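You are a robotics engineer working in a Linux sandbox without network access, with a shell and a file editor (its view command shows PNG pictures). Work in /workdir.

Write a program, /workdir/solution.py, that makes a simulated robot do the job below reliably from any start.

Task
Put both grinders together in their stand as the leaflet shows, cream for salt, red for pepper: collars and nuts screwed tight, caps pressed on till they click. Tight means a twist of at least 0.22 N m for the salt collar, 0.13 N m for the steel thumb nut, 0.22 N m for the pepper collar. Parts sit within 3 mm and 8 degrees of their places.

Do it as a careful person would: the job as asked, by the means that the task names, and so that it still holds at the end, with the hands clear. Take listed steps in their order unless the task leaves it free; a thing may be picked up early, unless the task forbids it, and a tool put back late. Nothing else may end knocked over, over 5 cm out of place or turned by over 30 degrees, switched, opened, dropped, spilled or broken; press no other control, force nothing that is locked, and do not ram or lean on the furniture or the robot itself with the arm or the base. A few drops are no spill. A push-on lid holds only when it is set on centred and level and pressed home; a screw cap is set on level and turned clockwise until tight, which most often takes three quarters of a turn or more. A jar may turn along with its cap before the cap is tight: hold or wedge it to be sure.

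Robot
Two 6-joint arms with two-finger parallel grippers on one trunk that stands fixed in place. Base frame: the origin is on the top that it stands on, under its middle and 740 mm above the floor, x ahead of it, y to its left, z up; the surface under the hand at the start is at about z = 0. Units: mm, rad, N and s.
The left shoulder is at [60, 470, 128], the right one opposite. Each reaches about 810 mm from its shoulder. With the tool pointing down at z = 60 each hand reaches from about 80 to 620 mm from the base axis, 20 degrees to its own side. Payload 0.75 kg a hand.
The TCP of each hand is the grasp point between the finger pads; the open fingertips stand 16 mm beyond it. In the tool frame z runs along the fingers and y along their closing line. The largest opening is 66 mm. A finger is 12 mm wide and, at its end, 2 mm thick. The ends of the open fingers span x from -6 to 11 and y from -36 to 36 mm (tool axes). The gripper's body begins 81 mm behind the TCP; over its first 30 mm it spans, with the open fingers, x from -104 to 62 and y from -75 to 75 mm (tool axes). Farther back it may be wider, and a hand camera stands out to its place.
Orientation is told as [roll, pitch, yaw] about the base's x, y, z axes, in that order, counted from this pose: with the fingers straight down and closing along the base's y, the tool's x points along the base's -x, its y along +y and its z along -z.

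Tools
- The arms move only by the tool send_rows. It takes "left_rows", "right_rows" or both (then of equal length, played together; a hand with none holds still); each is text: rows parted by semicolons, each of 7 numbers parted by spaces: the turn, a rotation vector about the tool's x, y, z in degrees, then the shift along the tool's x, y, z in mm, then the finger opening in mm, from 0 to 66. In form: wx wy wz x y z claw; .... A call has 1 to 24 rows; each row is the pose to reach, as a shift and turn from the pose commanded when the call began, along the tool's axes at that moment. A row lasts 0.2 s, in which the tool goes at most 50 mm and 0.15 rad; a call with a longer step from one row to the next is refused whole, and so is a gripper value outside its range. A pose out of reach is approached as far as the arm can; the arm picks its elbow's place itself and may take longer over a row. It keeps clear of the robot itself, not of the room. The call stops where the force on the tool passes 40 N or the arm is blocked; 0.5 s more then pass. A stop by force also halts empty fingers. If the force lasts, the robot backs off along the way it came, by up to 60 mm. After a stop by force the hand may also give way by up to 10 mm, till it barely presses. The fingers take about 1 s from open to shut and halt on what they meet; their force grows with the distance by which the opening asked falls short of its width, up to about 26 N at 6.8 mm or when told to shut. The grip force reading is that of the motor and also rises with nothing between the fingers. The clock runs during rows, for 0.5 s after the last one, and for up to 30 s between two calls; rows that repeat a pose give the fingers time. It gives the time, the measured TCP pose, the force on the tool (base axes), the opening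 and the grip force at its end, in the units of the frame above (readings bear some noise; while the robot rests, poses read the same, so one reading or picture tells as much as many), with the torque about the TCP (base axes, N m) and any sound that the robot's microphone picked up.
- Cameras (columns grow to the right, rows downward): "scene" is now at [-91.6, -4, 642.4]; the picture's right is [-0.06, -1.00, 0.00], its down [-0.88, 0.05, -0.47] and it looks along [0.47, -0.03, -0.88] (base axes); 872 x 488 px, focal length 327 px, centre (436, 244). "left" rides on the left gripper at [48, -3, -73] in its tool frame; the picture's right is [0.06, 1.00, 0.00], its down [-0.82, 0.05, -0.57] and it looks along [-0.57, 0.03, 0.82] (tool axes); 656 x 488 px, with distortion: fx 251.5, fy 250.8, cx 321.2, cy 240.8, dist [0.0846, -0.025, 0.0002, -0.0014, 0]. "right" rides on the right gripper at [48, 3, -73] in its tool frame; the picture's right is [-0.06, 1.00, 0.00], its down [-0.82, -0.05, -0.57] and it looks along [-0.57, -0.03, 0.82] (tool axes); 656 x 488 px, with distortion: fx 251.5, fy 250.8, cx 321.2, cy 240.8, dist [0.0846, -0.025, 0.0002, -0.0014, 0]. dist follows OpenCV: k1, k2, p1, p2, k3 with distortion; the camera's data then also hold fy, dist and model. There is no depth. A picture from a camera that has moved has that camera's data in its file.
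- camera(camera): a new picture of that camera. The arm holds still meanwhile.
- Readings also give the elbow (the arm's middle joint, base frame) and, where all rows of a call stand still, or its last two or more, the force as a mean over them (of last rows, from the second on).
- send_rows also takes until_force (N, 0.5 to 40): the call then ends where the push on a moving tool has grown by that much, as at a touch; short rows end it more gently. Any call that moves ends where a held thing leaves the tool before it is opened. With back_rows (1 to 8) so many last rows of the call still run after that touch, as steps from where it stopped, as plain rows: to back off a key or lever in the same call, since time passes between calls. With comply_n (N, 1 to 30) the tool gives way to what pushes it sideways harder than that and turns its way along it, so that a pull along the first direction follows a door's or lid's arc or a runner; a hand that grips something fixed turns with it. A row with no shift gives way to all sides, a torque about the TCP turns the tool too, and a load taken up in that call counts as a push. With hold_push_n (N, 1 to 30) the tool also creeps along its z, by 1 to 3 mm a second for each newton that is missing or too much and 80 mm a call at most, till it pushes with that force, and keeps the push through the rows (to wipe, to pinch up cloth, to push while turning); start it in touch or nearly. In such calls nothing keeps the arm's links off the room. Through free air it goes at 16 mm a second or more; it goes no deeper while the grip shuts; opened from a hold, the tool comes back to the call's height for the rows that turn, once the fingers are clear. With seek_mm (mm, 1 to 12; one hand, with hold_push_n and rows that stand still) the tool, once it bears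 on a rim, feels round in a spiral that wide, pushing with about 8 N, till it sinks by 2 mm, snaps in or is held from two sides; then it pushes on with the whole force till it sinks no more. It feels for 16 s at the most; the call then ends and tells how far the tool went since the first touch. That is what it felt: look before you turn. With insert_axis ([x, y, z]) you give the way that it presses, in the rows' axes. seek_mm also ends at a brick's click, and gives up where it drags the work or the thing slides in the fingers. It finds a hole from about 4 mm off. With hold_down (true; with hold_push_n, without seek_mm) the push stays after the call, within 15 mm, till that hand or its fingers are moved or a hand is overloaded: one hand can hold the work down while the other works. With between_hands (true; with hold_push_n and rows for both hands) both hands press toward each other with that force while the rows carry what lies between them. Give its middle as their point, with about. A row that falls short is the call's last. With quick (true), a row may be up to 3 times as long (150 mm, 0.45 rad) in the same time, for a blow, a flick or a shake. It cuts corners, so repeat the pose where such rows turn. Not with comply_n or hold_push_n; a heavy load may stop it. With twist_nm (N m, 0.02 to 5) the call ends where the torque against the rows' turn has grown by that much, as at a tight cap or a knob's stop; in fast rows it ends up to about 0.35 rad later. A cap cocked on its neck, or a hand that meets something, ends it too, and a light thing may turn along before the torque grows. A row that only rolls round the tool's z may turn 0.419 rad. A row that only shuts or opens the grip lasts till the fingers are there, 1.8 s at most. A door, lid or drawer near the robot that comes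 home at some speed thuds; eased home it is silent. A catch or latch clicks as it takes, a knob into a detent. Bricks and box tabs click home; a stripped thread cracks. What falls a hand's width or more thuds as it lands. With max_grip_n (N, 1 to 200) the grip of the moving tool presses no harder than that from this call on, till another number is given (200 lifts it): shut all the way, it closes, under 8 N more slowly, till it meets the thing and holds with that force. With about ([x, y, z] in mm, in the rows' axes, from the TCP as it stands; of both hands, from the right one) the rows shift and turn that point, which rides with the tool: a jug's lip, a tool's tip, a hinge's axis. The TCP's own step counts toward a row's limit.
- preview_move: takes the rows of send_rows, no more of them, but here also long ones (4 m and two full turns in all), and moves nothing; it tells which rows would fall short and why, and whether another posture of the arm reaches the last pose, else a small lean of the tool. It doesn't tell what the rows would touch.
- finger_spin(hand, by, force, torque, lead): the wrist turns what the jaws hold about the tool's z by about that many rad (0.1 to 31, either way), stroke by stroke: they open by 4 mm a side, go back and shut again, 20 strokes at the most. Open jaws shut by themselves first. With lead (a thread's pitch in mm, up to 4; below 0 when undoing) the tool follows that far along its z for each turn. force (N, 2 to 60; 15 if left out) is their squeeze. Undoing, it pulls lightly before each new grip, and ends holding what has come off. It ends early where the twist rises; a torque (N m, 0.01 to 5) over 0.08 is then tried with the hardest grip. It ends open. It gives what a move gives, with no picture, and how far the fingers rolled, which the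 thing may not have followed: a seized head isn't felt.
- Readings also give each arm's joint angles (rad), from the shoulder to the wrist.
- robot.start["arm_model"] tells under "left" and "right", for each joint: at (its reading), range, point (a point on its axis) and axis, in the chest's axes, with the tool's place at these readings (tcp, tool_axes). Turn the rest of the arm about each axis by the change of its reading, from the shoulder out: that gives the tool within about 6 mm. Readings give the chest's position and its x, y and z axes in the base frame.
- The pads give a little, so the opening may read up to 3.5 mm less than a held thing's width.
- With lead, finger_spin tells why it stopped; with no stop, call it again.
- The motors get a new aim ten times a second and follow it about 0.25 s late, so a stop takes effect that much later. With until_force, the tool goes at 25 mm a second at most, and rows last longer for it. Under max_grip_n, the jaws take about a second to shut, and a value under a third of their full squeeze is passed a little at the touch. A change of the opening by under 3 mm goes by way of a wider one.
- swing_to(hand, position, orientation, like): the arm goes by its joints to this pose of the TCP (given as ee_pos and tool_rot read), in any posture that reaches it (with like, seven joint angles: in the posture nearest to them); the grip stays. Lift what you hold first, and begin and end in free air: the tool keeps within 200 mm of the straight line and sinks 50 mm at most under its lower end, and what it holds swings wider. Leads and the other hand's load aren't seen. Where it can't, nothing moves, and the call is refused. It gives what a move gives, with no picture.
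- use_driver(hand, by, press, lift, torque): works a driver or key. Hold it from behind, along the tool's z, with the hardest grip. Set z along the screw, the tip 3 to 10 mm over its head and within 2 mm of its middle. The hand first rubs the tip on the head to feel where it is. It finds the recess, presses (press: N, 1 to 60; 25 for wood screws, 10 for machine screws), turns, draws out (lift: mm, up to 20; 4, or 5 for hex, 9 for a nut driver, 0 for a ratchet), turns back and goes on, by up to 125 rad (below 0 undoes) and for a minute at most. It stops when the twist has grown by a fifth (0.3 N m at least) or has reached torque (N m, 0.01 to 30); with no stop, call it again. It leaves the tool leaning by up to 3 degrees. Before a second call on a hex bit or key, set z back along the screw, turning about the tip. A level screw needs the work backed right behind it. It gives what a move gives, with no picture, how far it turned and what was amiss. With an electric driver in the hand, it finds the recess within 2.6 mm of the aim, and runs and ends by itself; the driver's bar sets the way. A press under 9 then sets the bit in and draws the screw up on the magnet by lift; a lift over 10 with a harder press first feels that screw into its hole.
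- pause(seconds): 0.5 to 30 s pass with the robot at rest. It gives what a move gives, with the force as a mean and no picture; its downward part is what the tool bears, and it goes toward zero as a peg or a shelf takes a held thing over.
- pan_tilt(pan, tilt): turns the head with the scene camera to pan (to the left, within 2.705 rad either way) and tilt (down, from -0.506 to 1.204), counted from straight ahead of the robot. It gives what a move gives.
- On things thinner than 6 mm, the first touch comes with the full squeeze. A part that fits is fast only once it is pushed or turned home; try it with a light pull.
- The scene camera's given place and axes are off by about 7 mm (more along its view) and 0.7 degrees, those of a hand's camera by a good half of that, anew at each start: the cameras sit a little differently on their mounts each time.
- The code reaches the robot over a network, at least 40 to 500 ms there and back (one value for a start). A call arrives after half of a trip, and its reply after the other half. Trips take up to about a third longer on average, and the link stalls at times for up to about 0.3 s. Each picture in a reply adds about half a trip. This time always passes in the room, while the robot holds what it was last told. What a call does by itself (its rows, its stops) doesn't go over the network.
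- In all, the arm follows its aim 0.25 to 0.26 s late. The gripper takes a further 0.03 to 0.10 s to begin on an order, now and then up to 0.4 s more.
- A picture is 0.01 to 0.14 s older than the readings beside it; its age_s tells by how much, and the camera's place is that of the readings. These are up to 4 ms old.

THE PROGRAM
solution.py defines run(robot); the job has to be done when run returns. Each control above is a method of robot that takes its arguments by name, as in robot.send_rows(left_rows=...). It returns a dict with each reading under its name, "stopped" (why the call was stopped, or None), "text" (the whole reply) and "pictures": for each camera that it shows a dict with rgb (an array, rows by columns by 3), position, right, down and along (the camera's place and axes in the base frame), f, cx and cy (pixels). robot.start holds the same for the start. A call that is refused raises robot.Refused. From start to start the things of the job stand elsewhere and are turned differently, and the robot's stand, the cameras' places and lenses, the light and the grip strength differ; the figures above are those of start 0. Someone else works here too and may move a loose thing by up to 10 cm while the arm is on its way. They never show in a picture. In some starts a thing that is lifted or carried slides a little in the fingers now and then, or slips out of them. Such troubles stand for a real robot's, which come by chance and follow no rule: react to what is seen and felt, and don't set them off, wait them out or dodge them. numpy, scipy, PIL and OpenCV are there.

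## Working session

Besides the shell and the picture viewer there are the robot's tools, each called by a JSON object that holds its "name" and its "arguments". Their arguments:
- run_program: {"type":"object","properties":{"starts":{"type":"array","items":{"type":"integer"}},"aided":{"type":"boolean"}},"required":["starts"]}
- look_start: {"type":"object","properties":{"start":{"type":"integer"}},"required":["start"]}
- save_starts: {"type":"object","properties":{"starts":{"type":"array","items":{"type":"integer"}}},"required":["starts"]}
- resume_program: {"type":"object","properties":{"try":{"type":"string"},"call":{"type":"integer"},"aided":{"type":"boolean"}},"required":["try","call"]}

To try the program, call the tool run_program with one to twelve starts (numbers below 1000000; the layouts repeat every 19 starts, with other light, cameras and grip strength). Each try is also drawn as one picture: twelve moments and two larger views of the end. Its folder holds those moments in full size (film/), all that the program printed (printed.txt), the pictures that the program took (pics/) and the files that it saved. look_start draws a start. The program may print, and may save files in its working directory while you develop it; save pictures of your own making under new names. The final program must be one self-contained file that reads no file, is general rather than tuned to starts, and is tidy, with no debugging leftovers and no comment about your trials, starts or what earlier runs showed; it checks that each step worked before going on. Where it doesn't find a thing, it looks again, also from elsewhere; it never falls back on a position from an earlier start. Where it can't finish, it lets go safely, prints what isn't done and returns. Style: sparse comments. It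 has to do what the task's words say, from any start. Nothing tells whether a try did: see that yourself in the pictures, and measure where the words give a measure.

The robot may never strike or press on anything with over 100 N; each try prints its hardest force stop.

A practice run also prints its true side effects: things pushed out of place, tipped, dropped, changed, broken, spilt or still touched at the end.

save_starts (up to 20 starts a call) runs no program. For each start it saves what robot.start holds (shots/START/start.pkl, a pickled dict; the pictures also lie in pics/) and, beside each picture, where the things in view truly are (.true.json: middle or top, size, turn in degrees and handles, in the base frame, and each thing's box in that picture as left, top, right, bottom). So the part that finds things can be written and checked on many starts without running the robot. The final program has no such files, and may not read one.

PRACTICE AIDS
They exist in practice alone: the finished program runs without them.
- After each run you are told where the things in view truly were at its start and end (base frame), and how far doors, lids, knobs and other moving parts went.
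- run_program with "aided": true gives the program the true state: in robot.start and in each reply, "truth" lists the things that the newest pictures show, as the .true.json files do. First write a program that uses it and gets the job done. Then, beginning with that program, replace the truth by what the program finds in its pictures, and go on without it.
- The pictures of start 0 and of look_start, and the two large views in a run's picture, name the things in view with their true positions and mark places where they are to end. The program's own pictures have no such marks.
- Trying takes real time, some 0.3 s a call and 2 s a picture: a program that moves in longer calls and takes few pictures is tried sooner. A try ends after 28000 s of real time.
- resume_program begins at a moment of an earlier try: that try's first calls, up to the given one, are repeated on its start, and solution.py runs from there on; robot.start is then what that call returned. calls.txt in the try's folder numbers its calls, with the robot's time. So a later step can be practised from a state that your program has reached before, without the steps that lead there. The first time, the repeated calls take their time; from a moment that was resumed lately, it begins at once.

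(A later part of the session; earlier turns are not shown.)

```bash
cd /workdir; for s in 75 80 92; do echo == $s; grep -v -E "preview|  go|  bear|   foot|   off|confirmed|CK|inspect|peck|measure" runs/032_start$s/notes.txt | awk '$1>130' | sed -e 's/array//g; s/  */ /g' | cut -c1-190; done
```

```text
== 75
137 pick pepper jar [ 249.6 -344.3 4.0] [-0.5 -0.1 -0.2] 0.69 yaw -0.00 lean 0.00
142 gripped 50.90 miss [-0.3 -0.8 -0.1] seen [-0.1 -0.9 0.1] in hand [ 1.5 -0.0 60.2] 0.78
168 pick salt collar [241.3 224.3 4.0] [13.5 14.8 0.0] 0.06 yaw -0.26 lean 0.00
180 find collar [(0.72, ([209.7, 266.5, 5.1])), (0.16, ([271.8, 322.2, 3.4])), (0.11, ([155.8, 135.7, 4.9])), (0.1, ([208.0, 322.7, 2.1]))]
185 pick salt collar [209.7 266.5 4.0] [0.2 0.3 0.4] 0.78 yaw -0.00 lean 0.00
190 gripped 48.60 miss [-0.1 -0.1 0.5] seen [-0.5 1.7 0.9] in hand [-0.8 -0.1 17.0] 0.70
194 LAB drop salt collar [204.4 85.0 117.9]
208 find collar [(0.13, ([100.2, 86.9, 4.4])), (0.12, ([306.7, 158.3, 4.4])), (0.1, ([163.5, 127.9, 1.7])), (0.1, ([260.1, 196.9, -0.4]))]
208 fallen collar [(0.8, ([204.5, 97.0, 11.8]), 11, [0.0, 0.03, 1.0]), (0.54, ([235.8, 145.0, 3.3]), -4, [0.08, 0.27, 0.96]), (0.42, ([191.4, 33.7, 58.1]), 53, [-0.17, -0.11, 0.98]), (0.4, (
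242 pick salt collar [204.5 97.0 12.0] [ 0.1 0.8 -0.0] 0.72 yaw 0.79 lean 0.00
249 gripped 49.40 miss [-1.0 0.4 -0.5] seen [-0.8 1.4 0.1] in hand [-0.3 0.2 17.9] 0.52
249 LAB OK collar ax[-0.4 -0.0]
257 set down [241.5 223.9 5.2] [241.3 224.3 4.0] yaw 0.78 0 tilt 0.01
267 pick salt spring [ 51.9 157.5 4.0] [-0.0 -0.2 0.2] 0.58 yaw -0.00 lean 0.00
272 gripped 10.60 miss [-0.3 -0.1 -0.6] seen [0.0 0.0 0.0] in hand [ 1.2 -0.0 17.4] 0
276 LAB drop salt spring [169.6 51.5 118.3]
290 find spring [(0.2, ([264.1, 108.1, 5.4])), (0.19, ([ 91.8, 117.4, 3.2])), (0.11, ([ 87.2, 176.1, 5.0])), (0.0, ([162.8, 113.1, 3.9]))]
290 fallen spring [(0.64, ([161.7, 61.9, 14.3]), 13, [-0.09, -0.22, 0.97]), (0.64, ([223.4, 156.3, 9.9]), 4, [-0.81, 0.58, -0.04]), (0.59, ([243.8, 132.0, 17.0]), 11, [0.23, -0.97, -0.03]), 
305 pick salt spring [161.7 61.9 14.3] [ 0.8 -0.5 -0.0] 0.56 yaw -0.52 lean 0.24
309 STOP stopped in row 4 (left hand): the force on the tool passed its limit at 48 N (the readings F [-0.6 -0.3 0.5] T [-12.0 3.0 2.0]
310 MISHAP the left arm was stopped
313 pick salt spring [162.5 61.4 14.3] [-7.1 -7.0 -0.0] 0.20 yaw -0.52 lean 0.24
325 find spring [(0.41, ([127.9, -22.9, 3.9])), (0.4, ([117.0, 60.4, 5.1])), (0.39, ([127.0, -36.8, 2.7])), (0.16, ([38.6, 8.9, 3.9]))]
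325 fallen spring [(0.63, ([121.2, 151.1, 6.7]), -1, [-0.97, 0.0, -0.25]), (0.63, ([143.8, 75.2, 14.8]), 13, [-0.25, -0.12, 0.96]), (0.6, ([39.2, 16.4, 8.8]), 3, [0.92, 0.4, -0.05]), (0.58, 
342 pick salt spring [121.2 151.1 6.7] [ 5.4 -5.7 0.0] 0.48 yaw -0.00 lean 0.75
351 bad grip 0.00 [-1.7 -1.2 3.5]
356 MISHAP the spring was not gripped well
356 LAB FAIL spring
362 pick pepper ring [ 133.9 -190.0 4.0] [0.2 0.9 0.8] 0.84 yaw -0.00 lean 0.00
367 gripped 28.10 miss [ 0.2 -0.7 -1.2] seen [-0.2 -1.2 0.8] in hand [ 1.5 -0.0 21.3] 0.78
371 LAB drop pepper ring [181.2 -90.7 123.9]
372 SOUND ['heard: thud']
384 find ring [(0.78, ([ 198.7, -192.5, 4.9])), (0.28, ([ 271.7, -157.4, 2.8])), (0.23, ([ 218.6, -150.8, 4.4])), (0.18, ([ 70.2, -157.0, 9.2]))]
389 pick pepper ring [ 198.7 -192.5 4.0] [ 0.4 -0.3 0.9] 0.81 yaw -0.00 lean 0.00
393 gripped 28.10 miss [-0.3 -0.2 1.1] seen [-0.2 -0.8 0.6] in hand [ 1.1 -0.0 23.0] 0.77
393 LAB OK ring ax[0.3 0.0]
401 set down [ 133.5 -190.5 4.9] [ 133.9 -190.0 4.0] yaw -0.00 0 tilt 0.00
411 pick pepper cone [ 97.2 -231.3 4.0] [0.5 0.4 0.1] 0.78 yaw -0.00 lean 0.00
415 gripped 15.20 miss [0.6 0.3 1.0] seen [0.1 0.7 0.1] in hand [ 2.2 0.1 23.5] 0.63
419 LAB drop pepper cone [ 173.2 -100.7 125.9]
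420 SOUND ['heard: thud']
433 find cone [(0.28, ([ 64.2, -181.0, 5.1])), (0.24, ([ 281.0, -171.8, 5.7])), (0.21, ([ 280.6, -225.4, 6.2])), (0.08, ([ 214.6, -155.1, 5.3]))]
433 fallen cone [(0.8, ([ 47.2, -134.5, 10.3]), 2, [0.03, -1.0, 0.04]), (0.79, ([ 171.9, -100.4, 12.2]), 12, [0.01, 0.02, 1.0]), (0.68, ([ 202.4, -156.5, 8.1]), -1, [-0.04, 1.0, -0.03]), (0.
450 pick pepper cone [ 47.2 -134.5 10.3] [ 4.2 7.8 -0.0] -0.04 yaw 1.60 lean 0.45
455 pick pepper cone [ 171.9 -100.4 12.0] [0.1 0.9 0.0] 0.67 yaw 1.05 lean 0.00
460 bad grip 13.70 [-0.6 -0.3 1.1]
463 MISHAP the cone was not gripped well
466 pick pepper cone [172.0 -99.5 12.0] [3.1 6.3 0.0] 0.64 yaw 1.05 lean 0.00
473 gripped 14.80 miss [-1.3 1.3 -1.0] seen [-4.3 2.5 -0.0] in hand [ 1.9 -0.0 21.1] -0.40
473 LAB OK cone ax[-0.0 -0.5]
482 set down [ 99.5 -279.9 4.1] [ 100.0 -280.0 4.0] yaw 0 0 tilt 0.00
492 pick salt head [236.2 146.5 4.0] [ 8.4 13.2 1.1] 0.83 yaw 0.52 lean 0.00
497 pick salt head [244.7 159.7 4.0] [-0.2 0.1 0.6] 0.82 yaw -0.79 lean 0.00
502 gripped 49.40 miss [-0.3 -0.7 0.4] seen [-0.9 -0.7 0.5] in hand [ 2.2 0.1 30.6] 0.76
510 LAB drop salt head [233.2 305.0 45.0]
525 find head [(0.35, ([247.0, 242.8, 3.4])), (0.33, ([197.0, 287.7, 4.0])), (0.17, ([157.4, 243.2, 2.3])), (0.02, ([157.9, 325.0, 2.3]))]
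525 fallen head [(0.41, ([131.8, 434.4, 31.3]), 5, [1.0, 0.01, -0.02]), (0.39, ([196.4, 289.0, 8.7]), 1, [0.09, -0.28, 0.96]), (0.35, ([247.0, 242.8, 3.4]), 3, [-0.0, 0.0, 1.0]), (0.34, ([16
543 pick salt head [196.4 289.0 8.7] [ 1.1 1.6 -0.3] 0.27 yaw -1.31 lean 0.29
551 pick salt head [247.0 242.8 4.0] [ 2.1 -11.3 -0.1] 0.35 yaw 1.31 lean 0.00
572 find head [(0.34, ([247.1, 242.2, 3.5])), (0.28, ([200.3, 289.7, 2.5])), (0.24, ([158.5, 321.7, 3.4])), (0.17, ([158.1, 239.3, 4.3]))]
572 fallen head [(0.49, ([179.6, 56.4, 38.7]), 38, [-0.02, -0.02, 1.0]), (0.41, ([146.6, 56.7, 99.9]), 75, [0.35, 0.94, 0.04]), (0.37, ([174.2, 86.4, 28.1]), 3, [0.08, 1.0, -0.0]), (0.36, ([
606 pick salt head [179.6 56.4 38.7] [0.5 1.5 0.0] 0.42 yaw -1.05 lean 0.03
611 pick salt head [146.6 56.7 99.9] [-8.6 -8.5 -0.0] 0.17 yaw -1.93 lean 0.75
614 pick salt head [174.2 86.4 28.1] [13.4 -9.7 -0.1] 0.18 yaw -1.65 lean 0.75
614 MISHAP the head cannot be found within reach
629 find head [(0.37, ([247.8, 242.1, 2.2])), (0.36, ([197.8, 285.1, 0.1])), (0.18, ([157.9, 246.6, 6.8])), (-0.02, ([161.1, 324.3, 3.8]))]
629 fallen head [(0.42, ([249.8, 239.6, -2.9]), -4, [-0.03, 0.01, 1.0]), (0.38, ([165.2, 398.2, 23.7]), -2, [-0.06, -1.0, -0.02]), (0.37, ([264.4, 394.0, 21.3]), -4, [-0.06, -1.0, -0.01]), (
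642 pick salt head [249.8 239.6 0.0] [-3.3 -5.6 -0.1] 0.40 yaw 1.05 lean 0.00
653 pick salt head [264.4 394.0 21.3] [ 7.1 4.2 -0.0] 0.13 yaw 1.51 lean 0.75
674 find head [(0.36, ([247.7, 241.9, 2.6])), (0.29, ([199.9, 286.7, 6.0])), (0.24, ([158.9, 323.5, 4.9])), (0.16, ([158.3, 240.0, 4.8]))]
674 fallen head [(0.56, ([179.0, 58.1, 25.5]), 22, [0.03, -0.14, 0.99]), (0.45, ([176.0, 58.4, 43.9]), 43, [0.03, -0.03, 1.0]), (0.44, ([164.3, 50.9, 76.9]), 52, [0.37, 0.93, 0.01]), (0.36, 
709 pick salt head [179.0 58.1 25.5] [0.1 1.2 0.0] 0.43 yaw -1.04 lean 0.15
714 gripped 51.30 miss [-0.1 0.1 0.4] seen [2.9 0.1 0.2] in hand [ 0.3 0.9 30.2] 0.46
716 LAB OK head ax[-0.2 0.4]
727 set down [240.4 145.0 15.7] [236.2 146.5 4.0] yaw 0.80 0 tilt 0.02
737 pick salt washer [ 57.1 236.4 11.0] [ 8.4 12.0 -0.1] 0.63 yaw -0.00 lean 0.00
742 gripped 16.00 miss [-0.2 0.8 0.3] seen [-0.4 0.4 -0.0] in hand [ 3.2 -0.0 15.1] 0.64
746 LAB drop salt washer [164.8 72.0 136.8]
760 find washer [(0.51, ([145.4, 157.2, 12.9])), (0.33, ([285.8, 166.7, 11.1])), (0.31, ([231.5, 126.9, 8.5])), (0.29, ([223.2, 139.7, 5.0]))]
760 fallen washer [(0.74, ([263.3, 116.6, 7.9]), -1, [-0.04, -1.0, 0.02]), (0.6, ([217.6, 125.7, 11.7]), 4, [0.69, 0.56, 0.46]), (0.56, ([277.8, 117.3, 9.7]), 1, [0.49, -0.81, 0.31]), (0.56,
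778 pick salt washer [263.3 116.6 7.9] [14.2 6.2 0.0] 0.19 yaw 1.53 lean 0.45
783 pick salt washer [217.6 125.7 11.7] [-5.6 -5.4 -0.0] 0.31 yaw 0.69 lean 0.60
790 pick salt washer [277.8 117.3 9.7] [4.2 1.2 0.0] 0.31 yaw -1.02 lean 0.18
811 find washer [(0.57, ([ 99.7, 206.8, 13.2])), (0.52, ([145.6, 157.3, 12.3])), (0.42, ([ 69.7, 325.5, 12.5])), (0.29, ([424.5, 195.9, 4.6]))]
811 fallen washer [(0.72, ([410.5, 179.6, 6.7]), 2, [0.56, -0.05, 0.83]), (0.71, ([411.6, 191.7, 6.8]), 2, [0.54, -0.06, 0.84]), (0.7, ([400.5, 100.3, 7.5]), 2, [0.58, -0.05, 0.81]), (0.68, 
844 pick salt washer [410.5 179.6 6.7] [6.9 9.6 0.0] -0.92 yaw -0.09 lean 0.18
848 pick salt washer [411.6 191.7 6.8] [6.8 5.7 0.0] -0.97 yaw -0.12 lean 0.18
857 pick salt washer [400.5 100.3 7.5] [ 7.7 -12.5 0.0] -0.52 yaw 3.05 lean 0.23
857 MISHAP the washer cannot be found within reach
862 ADRIFT [-243.4 792.0 -887.9 85.4 294.5 2166.5] time: 861.7 | left_ee_pos: [360.0, 124.3, 104.8] | left_tool_rot: [0.03, -0.195, 2.391] | left_ft_force: [1.5, -2.1, -1.5] | left_torque: [
864 ADRIFT [-243.4 791.0 -886.2 85.4 293.9 2166.5] time: 864.5 | left_ee_pos: [359.8, 124.5, 104.8] | left_tool_rot: [0.03, -0.195, 2.391] | left_ft_force: [-0.5, 0.5, -0.6] | left_torque: [
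867 ADRIFT [-243.4 791.4 -887.2 85.4 294.5 2166.5] time: 867.4 | left_ee_pos: [359.9, 124.4, 104.9] | left_tool_rot: [0.03, -0.195, 2.391] | left_ft_force: [-0.6, 0.3, 0.1] | left_torque: [0
870 ADRIFT [-243.4 791.4 -887.2 85.4 294.5 2166.5] time: 870.3 | left_ee_pos: [359.9, 124.4, 104.9] | left_tool_rot: [0.03, -0.195, 2.391] | left_ft_force: [-0.8, 0.7, -0.6] | left_torque: [
871 find washer [(0.49, ([119.3, 195.9, 11.7])), (0.46, ([146.1, 162.2, 11.8])), (0.45, ([109.1, 198.9, 4.1])), (0.27, ([ 47.2, 201.9, 12.3]))]
871 fallen washer [(0.91, ([247.6, 163.9, 13.2]), 4, [0.46, 0.89, -0.0]), (0.9, ([234.7, 175.1, 10.3]), 1, [-0.46, -0.89, 0.01]), (0.64, ([136.4, -20.2, 7.0]), 3, [-0.5, -0.05, 0.86]), (0.64
884 pick salt washer [247.6 163.9 13.2] [0.0 0.0 0.0] -0.11 yaw -2.05 lean 0.75
894 pick salt washer [234.7 175.1 10.3] [6.7 9.1 0.0] 0.27 yaw 1.09 lean 0.22
899 pick salt washer [136.4 -20.2 7.0] [ 7.5 -14.1 -0.1] 0.32 yaw 0.10 lean 0.45
919 find washer [(0.55, ([145.6, 156.9, 12.6])), (0.49, ([ 71.5, 326.6, 10.5])), (0.42, ([ 20.6, 212.3, 4.0])), (0.4, ([ 22.5, 248.6, 3.5]))]
919 fallen washer [(0.69, ([445.0, 94.3, 6.6]), 2, [0.54, -0.11, 0.83]), (0.68, ([434.7, 56.7, 8.0]), 3, [0.49, -0.15, 0.86]), (0.68, ([443.3, 87.9, 6.9]), 2, [0.52, -0.17, 0.83]), (0.66, ([
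946 pick salt washer [445.0 94.3 6.6] [1.1 6.9 0.0] -0.71 yaw -0.21 lean 0.18
946 MISHAP the washer cannot be found within reach
946 LAB FAIL washer
957 pick pepper nut [ 64.5 -349.7 4.0] [-0.3 0.3 -0.2] 0.72 yaw 1.23 lean 0.40
962 gripped 19.40 miss [-0.2 -0.8 0.1] seen [-0.8 -0.1 0.0] in hand [ 0.1 0.2 19.3] 0.65
972 set down [ 250.0 -344.2 4.6] [ 249.6 -344.3 4.0] yaw 1.24 0 tilt 0.00
982 pick pepper nut [ 250.0 -344.2 4.0] [ 0.3 -0.4 -0.1] 0.69 yaw -0.00 lean 0.00
986 gripped 19.00 miss [-0.4 -0.0 0.3] seen [-0.2 -0.4 0.2] in hand [-1.2 -0.1 18.3] 0.60
994 set down [ 249.5 -345.0 4.3] [ 249.6 -344.3 4.0] yaw 0.00 0 tilt 0.00
998 LAB flip
1002 pick pepper nut [ 249.5 -345.0 14.2] [0.8 0.9 0.1] 0.63 yaw -0.00 lean 0.60
1007 gripped 19.40 miss [-0.9 0.3 -0.8] seen [ 0.9 -0.2 -0.1] in hand [-0.0 -0.1 10.6] 0.60
1020 set down [ 249.6 -343.8 14.1] [ 249.6 -344.3 17.2] yaw -1.50 0 tilt 1.93
1029 pick pepper nut [ 249.6 -343.8 14.3] [-1.6 0.8 -0.1] 0.56 yaw -1.51 lean 0.60
1034 gripped 19.80 miss [0.0 1.1 0.8] seen [0.0 0.0 0.0] in hand [-2.2 0.0 13.7] 0.00
1036 MISHAP the nut slipped out of the fingers
1050 find nut [(0.36, ([ 224.4, -325.9, 1.3])), (0.23, ([ 283.2, -219.1, 2.2])), (0.21, ([ 287.0, -377.8, 1.7])), (0.18, ([ 172.0, -381.5, 5.5]))]
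1050 fallen nut [(0.52, ([ 155.3, -370.9, 14.6]), 4, [-0.04, 1.0, 0.01]), (0.5, ([ 299.2, -171.9, 26.5]), 15, [-0.99, 0.05, -0.14]), (0.48, ([ 220.5, -319.9, 13.1]), 3, [0.29, -0.96, -0.0]),
1061 pick pepper nut [ 155.3 -370.9 14.6] [-8.4 14.6 0.0] 0.21 yaw -1.53 lean 0.75
1067 pick pepper nut [ 299.2 -171.9 26.5] [-12.7 2.1 -0.1] 0.19 yaw -0.05 lean 0.45
1073 pick pepper nut [ 220.5 -319.9 13.1] [3.0 0.4 0.2] 0.56 yaw -1.27 lean 0.60
1079 gripped 19.80 miss [ 0.5 -0.4 0.8] seen [-3.4 -1.3 0.0] in hand [ 7.0 -1.9 13.0] 0.41
1089 ADRIFT [ 0.2 1.2 -2.8 -29.0 -0.7 32.6] time: 1089.0 | left_ee_pos: [191.3, 239.4, 149.8] | left_tool_rot: [0.012, -0.033, -0.035] | left_ft_force: [-0.2, 0.5, -0.1] | left_torque: [0.05
1092 ADRIFT [-10.5 -2.7 -1.2 -28.8 -1.2 22.5] time: 1092.3 | left_ee_pos: [191.3, 239.4, 149.8] | left_tool_rot: [0.012, -0.033, -0.035] | left_ft_force: [-0.5, 0.0, -0.1] | left_torque: [-0
1094 ADRIFT [-12.1 3.4 -3.1 -28.2 2.7 13.2] time: 1094.5 | left_ee_pos: [191.3, 239.4, 149.8] | left_tool_rot: [0.012, -0.033, -0.035] | left_ft_force: [0.2, 0.2, -0.6] | left_torque: [-0.02
1097 set down [ 251.3 -344.2 6.9] [ 249.6 -344.3 6.3] yaw 0.80 0 tilt 0.22
1115 find nut [(0.75, ([ 251.3, -341.1, 3.7])), (0.17, ([ 157.2, -430.8, 1.3])), (0.13, ([ 194.2, -254.9, 0.3])), (-0.25, ([ 313.1, -228.5, 5.1]))]
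1119 pick pepper nut [ 251.3 -341.1 4.0] [ 0.5 0.2 -0.1] 0.69 yaw -0.00 lean 0.00
1124 gripped 19.40 miss [-0.7 0.2 0.3] seen [-0.3 0.3 0.2] in hand [-0.3 -0.1 18.2] 0.63
1124 LAB OK nut ax[-0.2 0.0]
1131 set down [ 250.0 -343.7 4.0] [ 249.6 -344.3 4.0] yaw 0.00 0 tilt 0.00
1135 LAB flip
1140 pick pepper nut [ 250.0 -343.7 14.2] [0.8 0.4 0.1] 0.63 yaw -0.00 lean 0.60
1142 ADRIFT [ -8.6 -2.4 1.0 7.4 -1.1 -20.5] time: 1142.0 | left_ee_pos: [191.3, 239.4, 149.8] | left_tool_rot: [0.012, -0.033, -0.033] | left_ft_force: [-0.8, 0.6, -0.4] | left_torque: [-0.0
1146 gripped 19.40 miss [-0.1 -0.2 -1.0] seen [-2.0 -0.1 0.5] in hand [ 3.5 -0.0 7.7] 0.52
1158 set down [ 248.5 -344.3 17.1] [ 249.6 -344.3 17.2] yaw -1.50 0 tilt 1.93
1167 pick pepper nut [ 248.5 -344.3 14.3] [-3.7 -0.2 0.0] 0.42 yaw -1.51 lean 0.60
1173 gripped 20.10 miss [ 0.4 -0.4 -0.7] seen [ 0.5 -3.4 0.1] in hand [-4.7 0.0 13.5] 0.69
1185 set down [ 249.9 -344.3 8.0] [ 249.6 -344.3 7.7] yaw -1.51 0 tilt 0.36
1195 pick pepper nut [ 249.9 -344.3 4.0] [-0.4 1.7 -0.2] 0.62 yaw -0.00 lean 0.00
1201 gripped 19.40 miss [-0.4 0.0 -1.0] seen [ 0.0 -0.1 0.1] in hand [-1.9 0.1 17.8] 0.66
1201 LAB OK nut ax[ 0.7 -0.2]
1209 set down [ 249.2 -344.9 3.9] [ 249.6 -344.3 4.0] yaw -0.01 0 tilt 0.00
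1216 pick pepper cap [ 161.6 -269.2 4.0] [1.3 1.2 0.1] 0.75 yaw -0.00 lean 0.00
1220 gripped 38.80 miss [ 0.5 -0.4 -0.3] seen [-0.1 -0.4 0.3] in hand [ 1.7 -0.1 21.9] 0.76
1224 LAB drop pepper cap [ 182.6 -126.7 115.0]
1225 SOUND ['heard: thud']
1238 find cap [(0.38, ([ 187.4, -161.1, 3.9])), (0.08, ([ 63.2, -118.8, 3.2])), (0.02, ([ 304.9, -111.5, 4.8])), (-0.02, ([ 114.6, -117.8, 8.6]))]
1238 fallen cap [(0.62, ([ 184.5, -155.5, 11.2]), 4, [0.03, -0.34, 0.94]), (0.52, ([ 244.3, -259.8, 3.1]), -2, [0.24, 0.02, 0.97]), (0.44, ([ 278.2, -201.1, 15.3]), -5, [-0.89, 0.39, 0.22]),
1264 pick pepper cap [ 184.5 -155.5 11.2] [ 0.1 -0.6 0.3] 0.56 yaw -1.02 lean 0.35
1269 gripped 39.50 miss [ 0.9 0.4 -0.4] seen [ 0.3 -0.9 -0.7] in hand [-0.3 -0.1 21.9] 0.53
1272 LAB OK cap ax[0.1 0.0]
1278 set down [ 161.4 -268.9 6.9] [ 161.6 -269.2 4.0] yaw -1.02 0 tilt 0.00
== 80
144 pick salt collar [250.2 239.4 4.0] [-0.4 0.2 0.3] 0.81 yaw -0.26 lean 0.00
149 gripped 50.00 miss [-0.0 0.2 -0.0] seen [-0.2 0.6 0.6] in hand [-0.9 -0.0 17.4] 0.64
152 LAB drop salt collar [219.3 118.2 143.8]
153 SOUND ['heard: thud']
163 find collar [(0.13, ([117.0, 91.6, 3.0])), (0.1, ([270.0, 214.5, 1.9])), (0.08, ([319.4, 237.0, 2.2])), (0.06, ([201.7, 173.3, 2.7]))]
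< truncated lines 162-318 >
....48, ([ 297.1, -340.4, 6.9]))]
1146 fallen cap [(0.6, ([ 197.1, -238.4, 25.1]), 4, [-0.51, -0.86, -0.04]), (0.59, ([ 240.9, -270.2, 2.5]), 0, [-0.06, 0.12, 0.99]), (0.32, ([ 271.0, -165.9, 15.8]), -5, [-0.76, -0.65, 0.04]
1180 pick pepper cap [ 197.1 -238.4 25.1] [ 1.3 -0.3 0.3] 0.75 yaw 1.03 lean 0.60
1185 ADRIFT [ 8.4 14.2 6.3 30.1 11.6 34.5] time: 1184.8 | left_ee_pos: [193.3, 238.4, 149.6] | left_tool_rot: [0.016, 0.0, 0.014] | left_ft_force: [0.2, -0.2, 0.1] | left_torque: [-0.02, 0.0
1186 bad grip 53.60 [-4.5 -3.4 -6.0]
1188 MISHAP the cap was not gripped well
1190 pick pepper cap [ 198.4 -238.7 25.1] [-0.2 0.4 0.0] 0.75 yaw 1.03 lean 0.60
1193 ADRIFT [ 7.0 9.9 1.3 -42.4 -6.2 46.0] time: 1192.6 | left_ee_pos: [193.3, 238.4, 149.6] | left_tool_rot: [0.016, 0.0, 0.014] | left_ft_force: [-0.5, -0.2, -0.4] | left_torque: [-0.02, -
1194 ADRIFT [ -1.6 1.8 -3.7 -28.8 12.5 21.3] time: 1194.3 | left_ee_pos: [193.3, 238.4, 149.6] | left_tool_rot: [0.016, 0.0, 0.014] | left_ft_force: [0.7, -0.2, 0.4] | left_torque: [-0.02, 0
1197 gripped 40.00 miss [ 0.9 -0.3 -0.3] seen [ 0.9 -0.8 0.9] in hand [-7.4 -0.1 12.8] 0.67
1199 ADRIFT [ -2.4 -4.1 0.6 16.8 1.9 -21.4] time: 1198.9 | left_ee_pos: [193.3, 238.4, 149.6] | left_tool_rot: [0.016, 0.0, 0.014] | left_ft_force: [-0.2, 0.1, -0.1] | left_torque: [0.01, 0.
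1209 set down [ 150.7 -267.2 13.0] [ 151.1 -267.1 12.3] yaw 0 0 tilt 0.41
1216 pick pepper cap [ 150.7 -267.2 4.0] [ 1.5 -0.8 1.1] 0.75 yaw -0.00 lean 0.00
1220 gripped 40.00 miss [0.6 0.2 0.6] seen [0.3 0.1 1.5] in hand [ 1.7 -0.1 21.7] 0.64
1220 LAB OK cap ax[-0.0 0.2]
1226 set down [ 151.5 -266.7 5.5] [ 151.1 -267.1 4.0] yaw -0.00 0 tilt 0.00
== 92
143 pick pepper collar [ 253.9 -261.5 4.0] [-0.2 0.2 0.2] 0.84 yaw 0.26 lean 0.00
149 gripped 49.70 miss [-0.8 -1.3 -1.8] seen [ 0.9 -1.2 0.6] in hand [-2.7 -0.1 16.9] 0.67
151 LAB drop pepper collar [ 226.4 -182.7 115.0]
163 find collar [(0.1, ([318.4, -70.7, 5.9])), (-0.04, ([ 197.6, -186.1, 4.4])), (-0.04, ([ 294.7, -112.3, 3.8])), (-0.45, ([ 323.8, -128.6, 3.4]))]
163 fallen collar [(0.45, ([ 257.4, -185.7, 13.0]), 6, [-0.23, 0.14, 0.96]), (0.38, ([347.9, -59.1, 48.7]), -4, [-0.85, -0.12, -0.52]), (0.38, ([ 200.4, -181.2, 46.5]), -1, [-0.91, -0.02, -0
196 pick pepper collar [ 257.4 -185.7 13.0] [ 5.0 -2.1 -0.1] 0.29 yaw -0.52 lean 0.28
199 pick pepper collar [347.9 -59.1 48.7] [-1.1 -8.8 0.0] 0.19 yaw 0.14 lean 0.75
202 pick pepper collar [ 200.4 -181.2 46.5] [-12.4 -1.9 -0.3] 0.33 yaw 0.02 lean 0.75
217 find collar [(0.21, ([363.3, -76.2, 4.4])), (0.11, ([ 99.3, -67.4, 0.0])), (0.1, ([ 54.7, -116.2, 2.2])), (0.08, ([ 32.7, -21.2, 3.9]))]
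217 fallen collar [(0.45, ([ 384.7, -110.4, 28.4]), 1, [-0.11, 0.99, -0.04]), (0.45, ([ 409.9, -234.8, 21.9]), -3, [-0.0, -1.0, 0.09]), (0.44, ([ 405.8, -108.4, 42.1]), 13, [-0.06, 1.0, -0.0
252 MISHAP a move of the right arm was refused: row 5 steps farther than a row can; nothing moved
264 find collar [(0.22, ([ 195.0, -186.0, 6.7])), (0.14, ([ 323.4, -230.1, 3.5])), (0.12, ([ 321.7, -191.2, 7.5])), (0.11, ([ 323.6, -290.4, 3.9]))]
264 fallen collar [(0.44, ([ 257.2, -182.2, 15.1]), 8, [-0.25, -0.11, 0.96]), (0.37, ([189.0, -74.8, 63.1]), 13, [0.07, 0.89, -0.45]), (0.36, ([191.6, -71.2, 52.8]), 45, [-0.29, -0.0, 0.96])
297 pick pepper collar [ 257.2 -182.2 15.1] [ 1.5 0.8 -0.1] 0.31 yaw 0.26 lean 0.28
301 ADRIFT [ -0.9 -41.2 67.9 6.4 -39.7 18.5] time: 301.4 | left_ee_pos: [191.1, 235.5, 152.5] | left_tool_rot: [-0.028, -0.014, 0.042] | left_ft_force: [0.5, 1.3, 0.6] | left_torque: [0.0, 0
302 pick pepper collar [189.0 -74.8 63.1] [-5.1 7.4 -0.0] -0.44 yaw 1.49 lean 0.48
307 pick pepper collar [191.6 -71.2 52.8] [-8.0 -4.4 0.0] -0.60 yaw -0.00 lean 0.29
322 find collar [(0.18, ([361.3, -76.3, 4.4])), (0.13, ([ 99.3, -113.4, 2.1])), (0.11, ([ 97.1, -65.3, 6.1])), (0.1, ([ 57.3, -116.4, 3.3]))]
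322 fallen collar [(0.43, ([ 385.3, -110.9, 23.4]), -5, [-0.12, 0.99, -0.05]), (0.42, ([ 257.0, -185.1, 16.0]), 8, [-0.27, 0.14, 0.95]), (0.39, ([ 417.6, -234.3, 24.7]), -1, [0.01, -1.0, 0.0
357 ADRIFT [ 5.3 -554.3 760.4 343.1 -524.0 502.9] time: 357.3 | left_ee_pos: [191.1, 235.5, 152.5] | left_tool_rot: [-0.028, -0.014, 0.042] | left_ft_force: [1.5, 0.1, 0.8] | left_torque: [-
358 pick pepper collar [ 385.3 -110.9 23.4] [14.4 -0.5 -0.0] 0.05 yaw 1.69 lean 0.48
364 pick pepper collar [ 257.0 -185.1 16.0] [-0.5 1.0 -0.0] 0.35 yaw -0.53 lean 0.31
367 pick pepper collar [ 417.6 -234.3 24.7] [8.1 0.9 0.2] 0.33 yaw -1.56 lean 0.18
367 MISHAP the collar cannot be found within reach
367 LAB FAIL collar
374 pick pepper spring [ 68.3 -184.3 4.0] [0.3 0.9 0.1] 0.57 yaw -0.00 lean 0.00
379 gripped 10.60 miss [ 1.5 -0.9 -0.6] seen [0.0 0.0 0.0] in hand [ 3.2 0.0 18.2] 0
385 LAB drop pepper spring [ 240.3 -339.8 45.0]
398 find spring [(0.53, ([ 244.7, -344.5, 2.4])), (0.39, ([ 239.8, -348.9, 5.9])), (0.16, ([ 287.7, -375.7, 1.2])), (0.11, ([ 158.4, -448.7, 3.4]))]
401 pick pepper spring [ 244.7 -344.5 4.0] [ 3.0 -2.9 -0.0] 0.35 yaw -0.00 lean 0.00
406 bad grip 14.00 [-1.1 0.4 -1.5]
409 MISHAP the spring was not gripped well
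412 pick pepper spring [ 247.7 -347.4 4.0] [-0.1 -3.2 -0.0] 0.51 yaw 0.52 lean 0.00
416 gripped 9.90 miss [ 0.1 -0.3 0.0] seen [0.0 0.0 0.0] in hand [ 1.8 0.0 18.1] 0
416 LAB OK spring ax[-0.2 -0.1]
424 set down [ 99.7 -279.0 4.5] [ 100.0 -280.0 4.0] yaw -0.80 0 tilt 0.01
434 pick salt ring [130.8 151.7 4.0] [0.1 0.2 0.4] 0.86 yaw -0.00 lean 0.00
438 gripped 28.10 miss [-0.3 -0.2 -1.1] seen [0.0 0.8 0.1] in hand [ 0.7 0.0 21.8] 0.84
441 LAB drop salt ring [173.0 61.9 142.9]
452 find ring [(0.31, ([271.2, 125.6, 0.3])), (0.18, ([215.9, 121.8, 6.1])), (0.16, ([118.3, 120.5, 3.0])), (0.14, ([ 76.8, 120.2, 2.0]))]
452 fallen ring [(0.64, ([250.5, 163.3, 21.5]), 6, [0.86, 0.51, -0.06]), (0.55, ([238.5, 170.0, 17.9]), 3, [-0.47, 0.88, 0.01]), (0.54, ([187.2, 20.7, 42.8]), 27, [0.0, -1.0, -0.06]), (0.48,
468 pick salt ring [250.5 163.3 21.5] [-12.1 1.9 0.0] 0.32 yaw -2.61 lean 0.45
473 pick salt ring [238.5 170.0 17.9] [-5.6 -5.7 0.0] 0.21 yaw -1.08 lean 0.45
478 ADRIFT [ 3.4 4.7 -20.9 -1.4 11.7 1.5] time: 477.6 | left_ee_pos: [183.7, -12.0, 85.0] | left_tool_rot: [0.023, 0.326, -1.531] | left_ft_force: [0.0, -1.3, -0.1] | left_torque: [0.05, -0.
478 pick salt ring [187.2 20.7 42.8] [9.7 1.4 0.0] 0.11 yaw -1.57 lean 0.36
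496 find ring [(0.31, ([271.9, 125.8, 0.1])), (0.28, ([356.2, 125.7, 2.3])), (0.27, ([373.9, 88.8, 2.9])), (0.23, ([214.6, 284.6, 3.5]))]
496 fallen ring [(0.69, ([206.1, 286.0, 19.5]), 5, [1.0, -0.09, -0.0]), (0.44, ([208.9, 97.3, 19.6]), 5, [-0.01, 1.0, 0.02]), (0.43, ([242.4, 235.2, 8.7]), 6, [-0.12, -0.16, 0.98]), (0.4, ([
515 pick salt ring [206.1 286.0 19.5] [-0.2 0.8 0.1] 0.68 yaw -0.09 lean 0.36
519 gripped 28.30 miss [ 1.0 -0.5 0.3] seen [-0.6 -0.1 0.4] in hand [ 9.7 0.2 10.7] 0.76
529 set down [240.3 312.1 10.6] [239.1 311.0 10.6] yaw -0.10 0 tilt 0.46
536 pick salt ring [240.3 312.1 4.0] [ 0.3 -1.7 -0.0] 0.84 yaw -0.00 lean 0.00
540 gripped 28.30 miss [-0.6 -0.2 -0.0] seen [-0.5 0.6 -0.4] in hand [ 1.8 0.0 23.5] 0.82
540 LAB OK ring ax[-0.2 0.1]
547 set down [130.2 152.0 4.2] [130.8 151.7 4.0] yaw 0.00 0 tilt 0.00
555 pick salt cone [ 92.3 191.4 4.0] [ 0.6 -0.1 0.0] 0.75 yaw -0.00 lean 0.00
559 gripped 15.20 miss [-0.2 -0.6 0.0] seen [-0.0 -0.5 0.1] in hand [ 1.2 -0.1 22.4] 0.58
562 LAB drop salt cone [152.7 89.9 133.4]
563 SOUND ['heard: thud']
573 find cone [(0.22, ([274.8, 133.9, 5.9])), (0.16, ([ 28.9, 109.7, 4.2])), (0.16, ([274.7, 194.8, 5.8])), (0.16, ([ 52.4, 210.5, 4.1]))]
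573 fallen cone [(0.83, ([152.7, 89.9, 0.2]), 0, [-0.0, -0.01, 1.0]), (0.75, ([182.4, 20.1, 46.5]), 38, [-0.28, -0.96, -0.01]), (0.74, ([188.3, 18.5, 27.6]), 19, [-0.31, -0.95, -0.01]), (0.7
584 pick salt cone [152.7 89.9 0.0] [0.0 0.3 0.2] 0.71 yaw -0.00 lean 0.00
589 bad grip 30.80 [-2.2 1.0 5.7]
592 ADRIFT [-22.6 7.3 2.5 -3.3 -2.3 4.5] time: 592.0 | left_ee_pos: [158.6, 88.3, 60.1] | left_tool_rot: [-0.011, -0.014, 0.052] | left_ft_force: [0.3, -1.0, -1.1] | left_torque: [-0.09, -0.
593 MISHAP the cone was not gripped well
596 pick salt cone [152.7 90.2 0.0] [ 0.2 -0.6 0.1] 0.70 yaw -0.52 lean 0.00
601 bad grip 30.40 [-0.6 -1.5 5.5]
603 MISHAP the cone was not gripped well
603 LAB FAIL cone
608 pick pepper head [ 253.1 -183.5 4.0] [ 1.3 0.4 -0.0] 0.83 yaw -0.00 lean 0.00
613 gripped 49.20 miss [ 1.0 -0.3 -0.3] seen [ 0.0 -0.4 0.2] in hand [ 1.5 -0.0 29.9] 0.76
615 LAB drop pepper head [ 226.6 -138.2 136.9]
616 SOUND ['heard: thud']
626 find head [(0.54, ([ 235.0, -159.5, 6.8])), (0.2, ([ 194.7, -186.4, 5.1])), (0.06, ([307.2, -15.5, 2.4])), (-0.24, ([ 270.3, -111.2, 1.8]))]
626 fallen head [(0.81, ([ 234.7, -154.1, 8.2]), 4, [0.01, -0.18, 0.98]), (0.54, ([ 235.0, -159.5, 6.8]), 7, [-0.0, -0.0, 1.0]), (0.3, ([203.5, 12.1, 35.3]), 10, [-0.35, 0.94, 0.04]), (0.3, 
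653 pick pepper head [ 234.7 -154.1 8.2] [-0.5 0.8 -0.0] 0.74 yaw 1.57 lean 0.18
657 gripped 49.90 miss [0.7 0.7 1.2] seen [-0.5 -0.3 0.3] in hand [ 1.7 0.0 30.3] 0.65
659 LAB OK head ax[-0.2 0.1]
666 set down [ 254.3 -182.8 3.7] [ 253.1 -183.5 4.0] yaw 1.57 0 tilt 0.01
676 pick pepper washer [ 69.4 -263.7 11.0] [-0.2 0.4 0.0] 0.54 yaw -0.00 lean 0.00
680 gripped 15.90 miss [-0.2 0.3 0.0] seen [ 0.1 -0.3 0.1] in hand [ 2.6 -0.2 14.6] 0.52
683 LAB drop pepper washer [ 166.5 -105.2 119.7]
684 SOUND ['heard: thud']
694 find washer [(0.53, ([ 132.8, -183.9, 12.2])), (0.27, ([ 286.7, -147.5, 11.4])), (0.19, ([ 42.6, -147.1, 9.8])), (0.11, ([ 183.9, -219.5, 6.6]))]
694 fallen washer [(0.65, ([ 115.0, -136.8, 8.0]), 0, [0.02, -0.94, 0.35]), (0.62, ([209.9, 12.1, 7.4]), -1, [-0.5, 0.76, 0.4]), (0.6, ([ 227.2, -135.3, 6.9]), -2, [0.02, -0.94, 0.33]), (0.6
711 pick pepper washer [ 115.0 -136.8 8.0] [ -8.1 -13.8 -0.0] 0.16 yaw 1.60 lean 0.75
717 STOP stopped in row 19 (right hand): the force on the tool passed its limit at 41 N (the readin F [ 0.5 -0.5 4.8] T [-13.0 18.0 -1.0]
718 MISHAP the right arm was stopped
730 find washer [(0.55, ([ 132.8, -183.8, 12.3])), (0.26, ([ 286.2, -147.5, 11.5])), (0.15, ([ 46.2, -148.5, 12.6])), (0.12, ([ 183.7, -223.3, 1.4]))]
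730 fallen washer [(0.65, ([ 258.9, -134.5, 6.7]), -2, [0.02, -0.94, 0.34]), (0.63, ([126.1, 8.9, 23.6]), 15, [0.97, 0.0, 0.24]), (0.63, ([ 62.0, -135.6, 12.1]), 4, [0.02, -0.94, 0.35]), (0.
745 pick pepper washer [ 258.9 -134.5 6.7] [0.0 0.0 0.0] -2.28 yaw 1.59 lean 0.75
751 pick pepper washer [126.1 8.9 23.6] [14.0 0.6 -0.0] 0.30 yaw -3.14 lean 0.22
756 pick pepper washer [ 62.0 -135.6 12.1] [2.3 9.7 0.0] -0.13 yaw 1.59 lean 0.60
774 find washer [(0.57, ([ 132.7, -183.7, 12.4])), (0.41, ([364.1, -33.8, 12.8])), (0.4, ([ 394.0, -199.1, 5.5])), (0.37, ([ 387.4, -210.7, 11.1]))]
774 fallen washer [(0.69, ([ 297.1, -312.0, 11.7]), 4, [0.89, 0.02, 0.46]), (0.67, ([ 298.1, -333.8, 10.6]), 3, [0.89, 0.01, 0.45]), (0.62, ([ 380.8, -239.5, 13.1]), 7, [0.66, 0.09, 0.74]), 
802 pick pepper washer [ 297.1 -312.0 11.7] [ 4.1 -4.0 0.1] 0.39 yaw 0.02 lean 0.18
810 pick pepper washer [ 298.1 -333.8 10.6] [-3.9 -8.6 0.0] 0.07 yaw -3.14 lean 0.23
813 pick pepper washer [ 380.8 -239.5 13.1] [ 1.3 11.1 -0.0] -0.46 yaw -3.01 lean 0.22
813 MISHAP the washer cannot be found within reach
813 LAB FAIL washer
816 ADRIFT [-417.7 569.4 -453.3 54.2 85.6 2190.0] time: 815.9 | left_ee_pos: [191.6, 235.0, 151.7] | left_tool_rot: [-0.03, -0.014, 0.042] | left_ft_force: [0.1, 0.4, -0.6] | left_torque: [-
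822 pick salt nut [ 54.3 307.6 4.0] [ 0.1 1.0 -0.2] 0.71 yaw -1.05 lean 0.00
826 gripped 19.80 miss [ 0.2 -0.7 -0.5] seen [-0.1 0.9 -0.4] in hand [ 1.0 0.1 18.6] 0.59
833 set down [239.3 310.7 4.0] [239.1 311.0 4.0] yaw -1.05 0 tilt 0.00
836 LAB flip
840 pick salt nut [239.3 310.7 14.2] [1.5 0.5 0.3] 0.66 yaw -0.00 lean 0.75
845 gripped 19.30 miss [-0.3 0.9 -0.7] seen [0.8 1.0 0.7] in hand [ 0.4 0.1 10.1] 0.64
856 set down [240.3 310.5 17.7] [239.1 311.0 16.2] yaw 1.50 0 tilt 1.78
863 pick salt nut [240.3 310.5 14.3] [4.2 0.1 0.3] 0.41 yaw 1.53 lean 0.60
874 find nut [(0.26, ([244.0, 305.6, 2.0])), (0.22, ([282.6, 232.3, 3.5])), (0.15, ([150.2, 431.6, 5.6])), (0.14, ([241.2, 346.3, 6.0]))]
874 fallen nut [(0.61, ([230.9, 209.7, 11.5]), 1, [0.39, 0.91, 0.15]), (0.6, ([253.5, 237.4, 12.7]), 2, [0.93, 0.36, -0.08]), (0.56, ([226.4, 227.5, 12.2]), 1, [-0.91, -0.41, -0.1]), (0.56, 
884 pick salt nut [230.9 209.7 11.5] [ 6.9 -4.0 0.0] 0.30 yaw -1.97 lean 0.75
889 pick salt nut [253.5 237.4 12.7] [-3.0 8.8 0.0] 0.22 yaw -2.77 lean 0.60
893 pick salt nut [226.4 227.5 12.2] [0.8 0.7 0.1] 0.43 yaw -2.72 lean 0.60
897 bad grip 0.00 [-0.2 0.5 0.7]
900 MISHAP the nut was not gripped well
903 pick salt nut [227.2 228.2 12.2] [ 6.0 10.4 0.0] 0.33 yaw -2.72 lean 0.60
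917 find nut [(0.3, ([243.5, 312.9, 3.7])), (0.29, ([338.9, 144.5, 3.0])), (0.25, ([261.0, 239.9, 3.0])), (0.19, ([274.3, 129.2, 7.1]))]
917 fallen nut [(0.57, ([348.7, 144.3, 16.0]), 5, [0.03, 1.0, -0.08]), (0.53, ([161.3, 226.2, 17.4]), 6, [0.64, -0.76, -0.12]), (0.48, ([242.9, 220.0, 11.0]), 1, [0.39, 0.92, 0.07]), (0.48, 
929 pick salt nut [348.7 144.3 16.0] [ -2.1 -12.2 0.0] -0.16 yaw 1.54 lean 0.18
937 pick salt nut [161.3 226.2 17.4] [ 4.0 -7.7 -0.0] 0.17 yaw -0.88 lean 0.60
943 pick salt nut [242.9 220.0 11.0] [ 4.1 -6.7 0.0] 0.30 yaw -1.98 lean 0.75
961 find nut [(0.3, ([ 55.0, 150.4, 4.8])), (0.28, ([250.4, 249.9, 5.1])), (0.27, ([261.4, 240.9, 6.5])), (0.25, ([248.0, 309.9, 3.3]))]
961 fallen nut [(0.46, ([146.2, 334.1, 8.3]), -2, [-0.0, -1.0, 0.02]), (0.45, ([228.2, 156.8, 10.7]), -1, [-0.99, -0.03, -0.14]), (0.43, ([264.9, 236.7, 12.8]), 2, [0.87, -0.49, 0.01]), (0.4
992 pick salt nut [146.2 334.1 8.3] [-10.2 -11.3 0.1] 0.25 yaw 1.57 lean 0.60
997 pick salt nut [228.2 156.8 10.7] [0.0 0.0 0.0] 0.00 yaw 0.03 lean 0.75
1002 pick salt nut [264.9 236.7 12.8] [-0.6 -0.5 -0.1] 0.45 yaw -0.51 lean 0.18
1004 STOP stopped in row 3 (left hand): the force on the tool passed its limit at 46 N (the readings F [-0.9 0.6 2.7] T [-8.0 -2.0 -1.0]
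1005 MISHAP the left arm was stopped
1005 LAB FAIL nut
1008 pick salt cap [154.7 231.9 4.0] [ 0.8 1.5 -0.1] 0.86 yaw -0.00 lean 0.00
1012 gripped 38.90 miss [0.2 0.5 0.0] seen [0.2 1.0 0.1] in hand [ 1.4 0.0 22.4] 0.81
1018 LAB drop salt cap [224.1 311.0 45.0]
1030 find cap [(0.33, ([215.5, 338.9, 2.6])), (0.24, ([ 85.6, 378.4, 3.4])), (0.18, ([151.4, 376.9, 4.1])), (0.16, ([138.2, 430.5, 0.3]))]
1030 fallen cap [(0.66, ([201.0, 335.2, 25.2]), 4, [0.97, 0.25, -0.01]), (0.49, ([255.2, 249.6, 7.7]), 3, [0.03, -0.25, 0.97]), (0.37, ([263.3, 132.9, 24.6]), 4, [-0.59, 0.79, 0.16]), (0.36,
1043 pick salt cap [201.0 335.2 25.2] [-0.7 0.2 -0.1] 0.74 yaw 0.26 lean 0.48
1047 gripped 39.60 miss [-0.2 0.1 0.6] seen [-0.5 0.3 -0.4] in hand [10.9 0.0 13.5] 0.73
1058 set down [239.6 310.9 7.2] [239.1 311.0 11.0] yaw 0 0 tilt 0.35
1065 pick salt cap [239.6 310.9 4.0] [ 4.4 -0.9 1.1] 0.83 yaw -0.00 lean 0.00
1070 gripped 39.10 miss [ 0.2 0.8 -0.6] seen [0.2 0.7 1.4] in hand [ 1.3 0.0 20.3] 0.79
1070 LAB OK cap ax[-0.1 0.0]
1077 set down [154.3 230.4 3.7] [154.7 231.9 4.0] yaw 0.00 0 tilt 0.00
```

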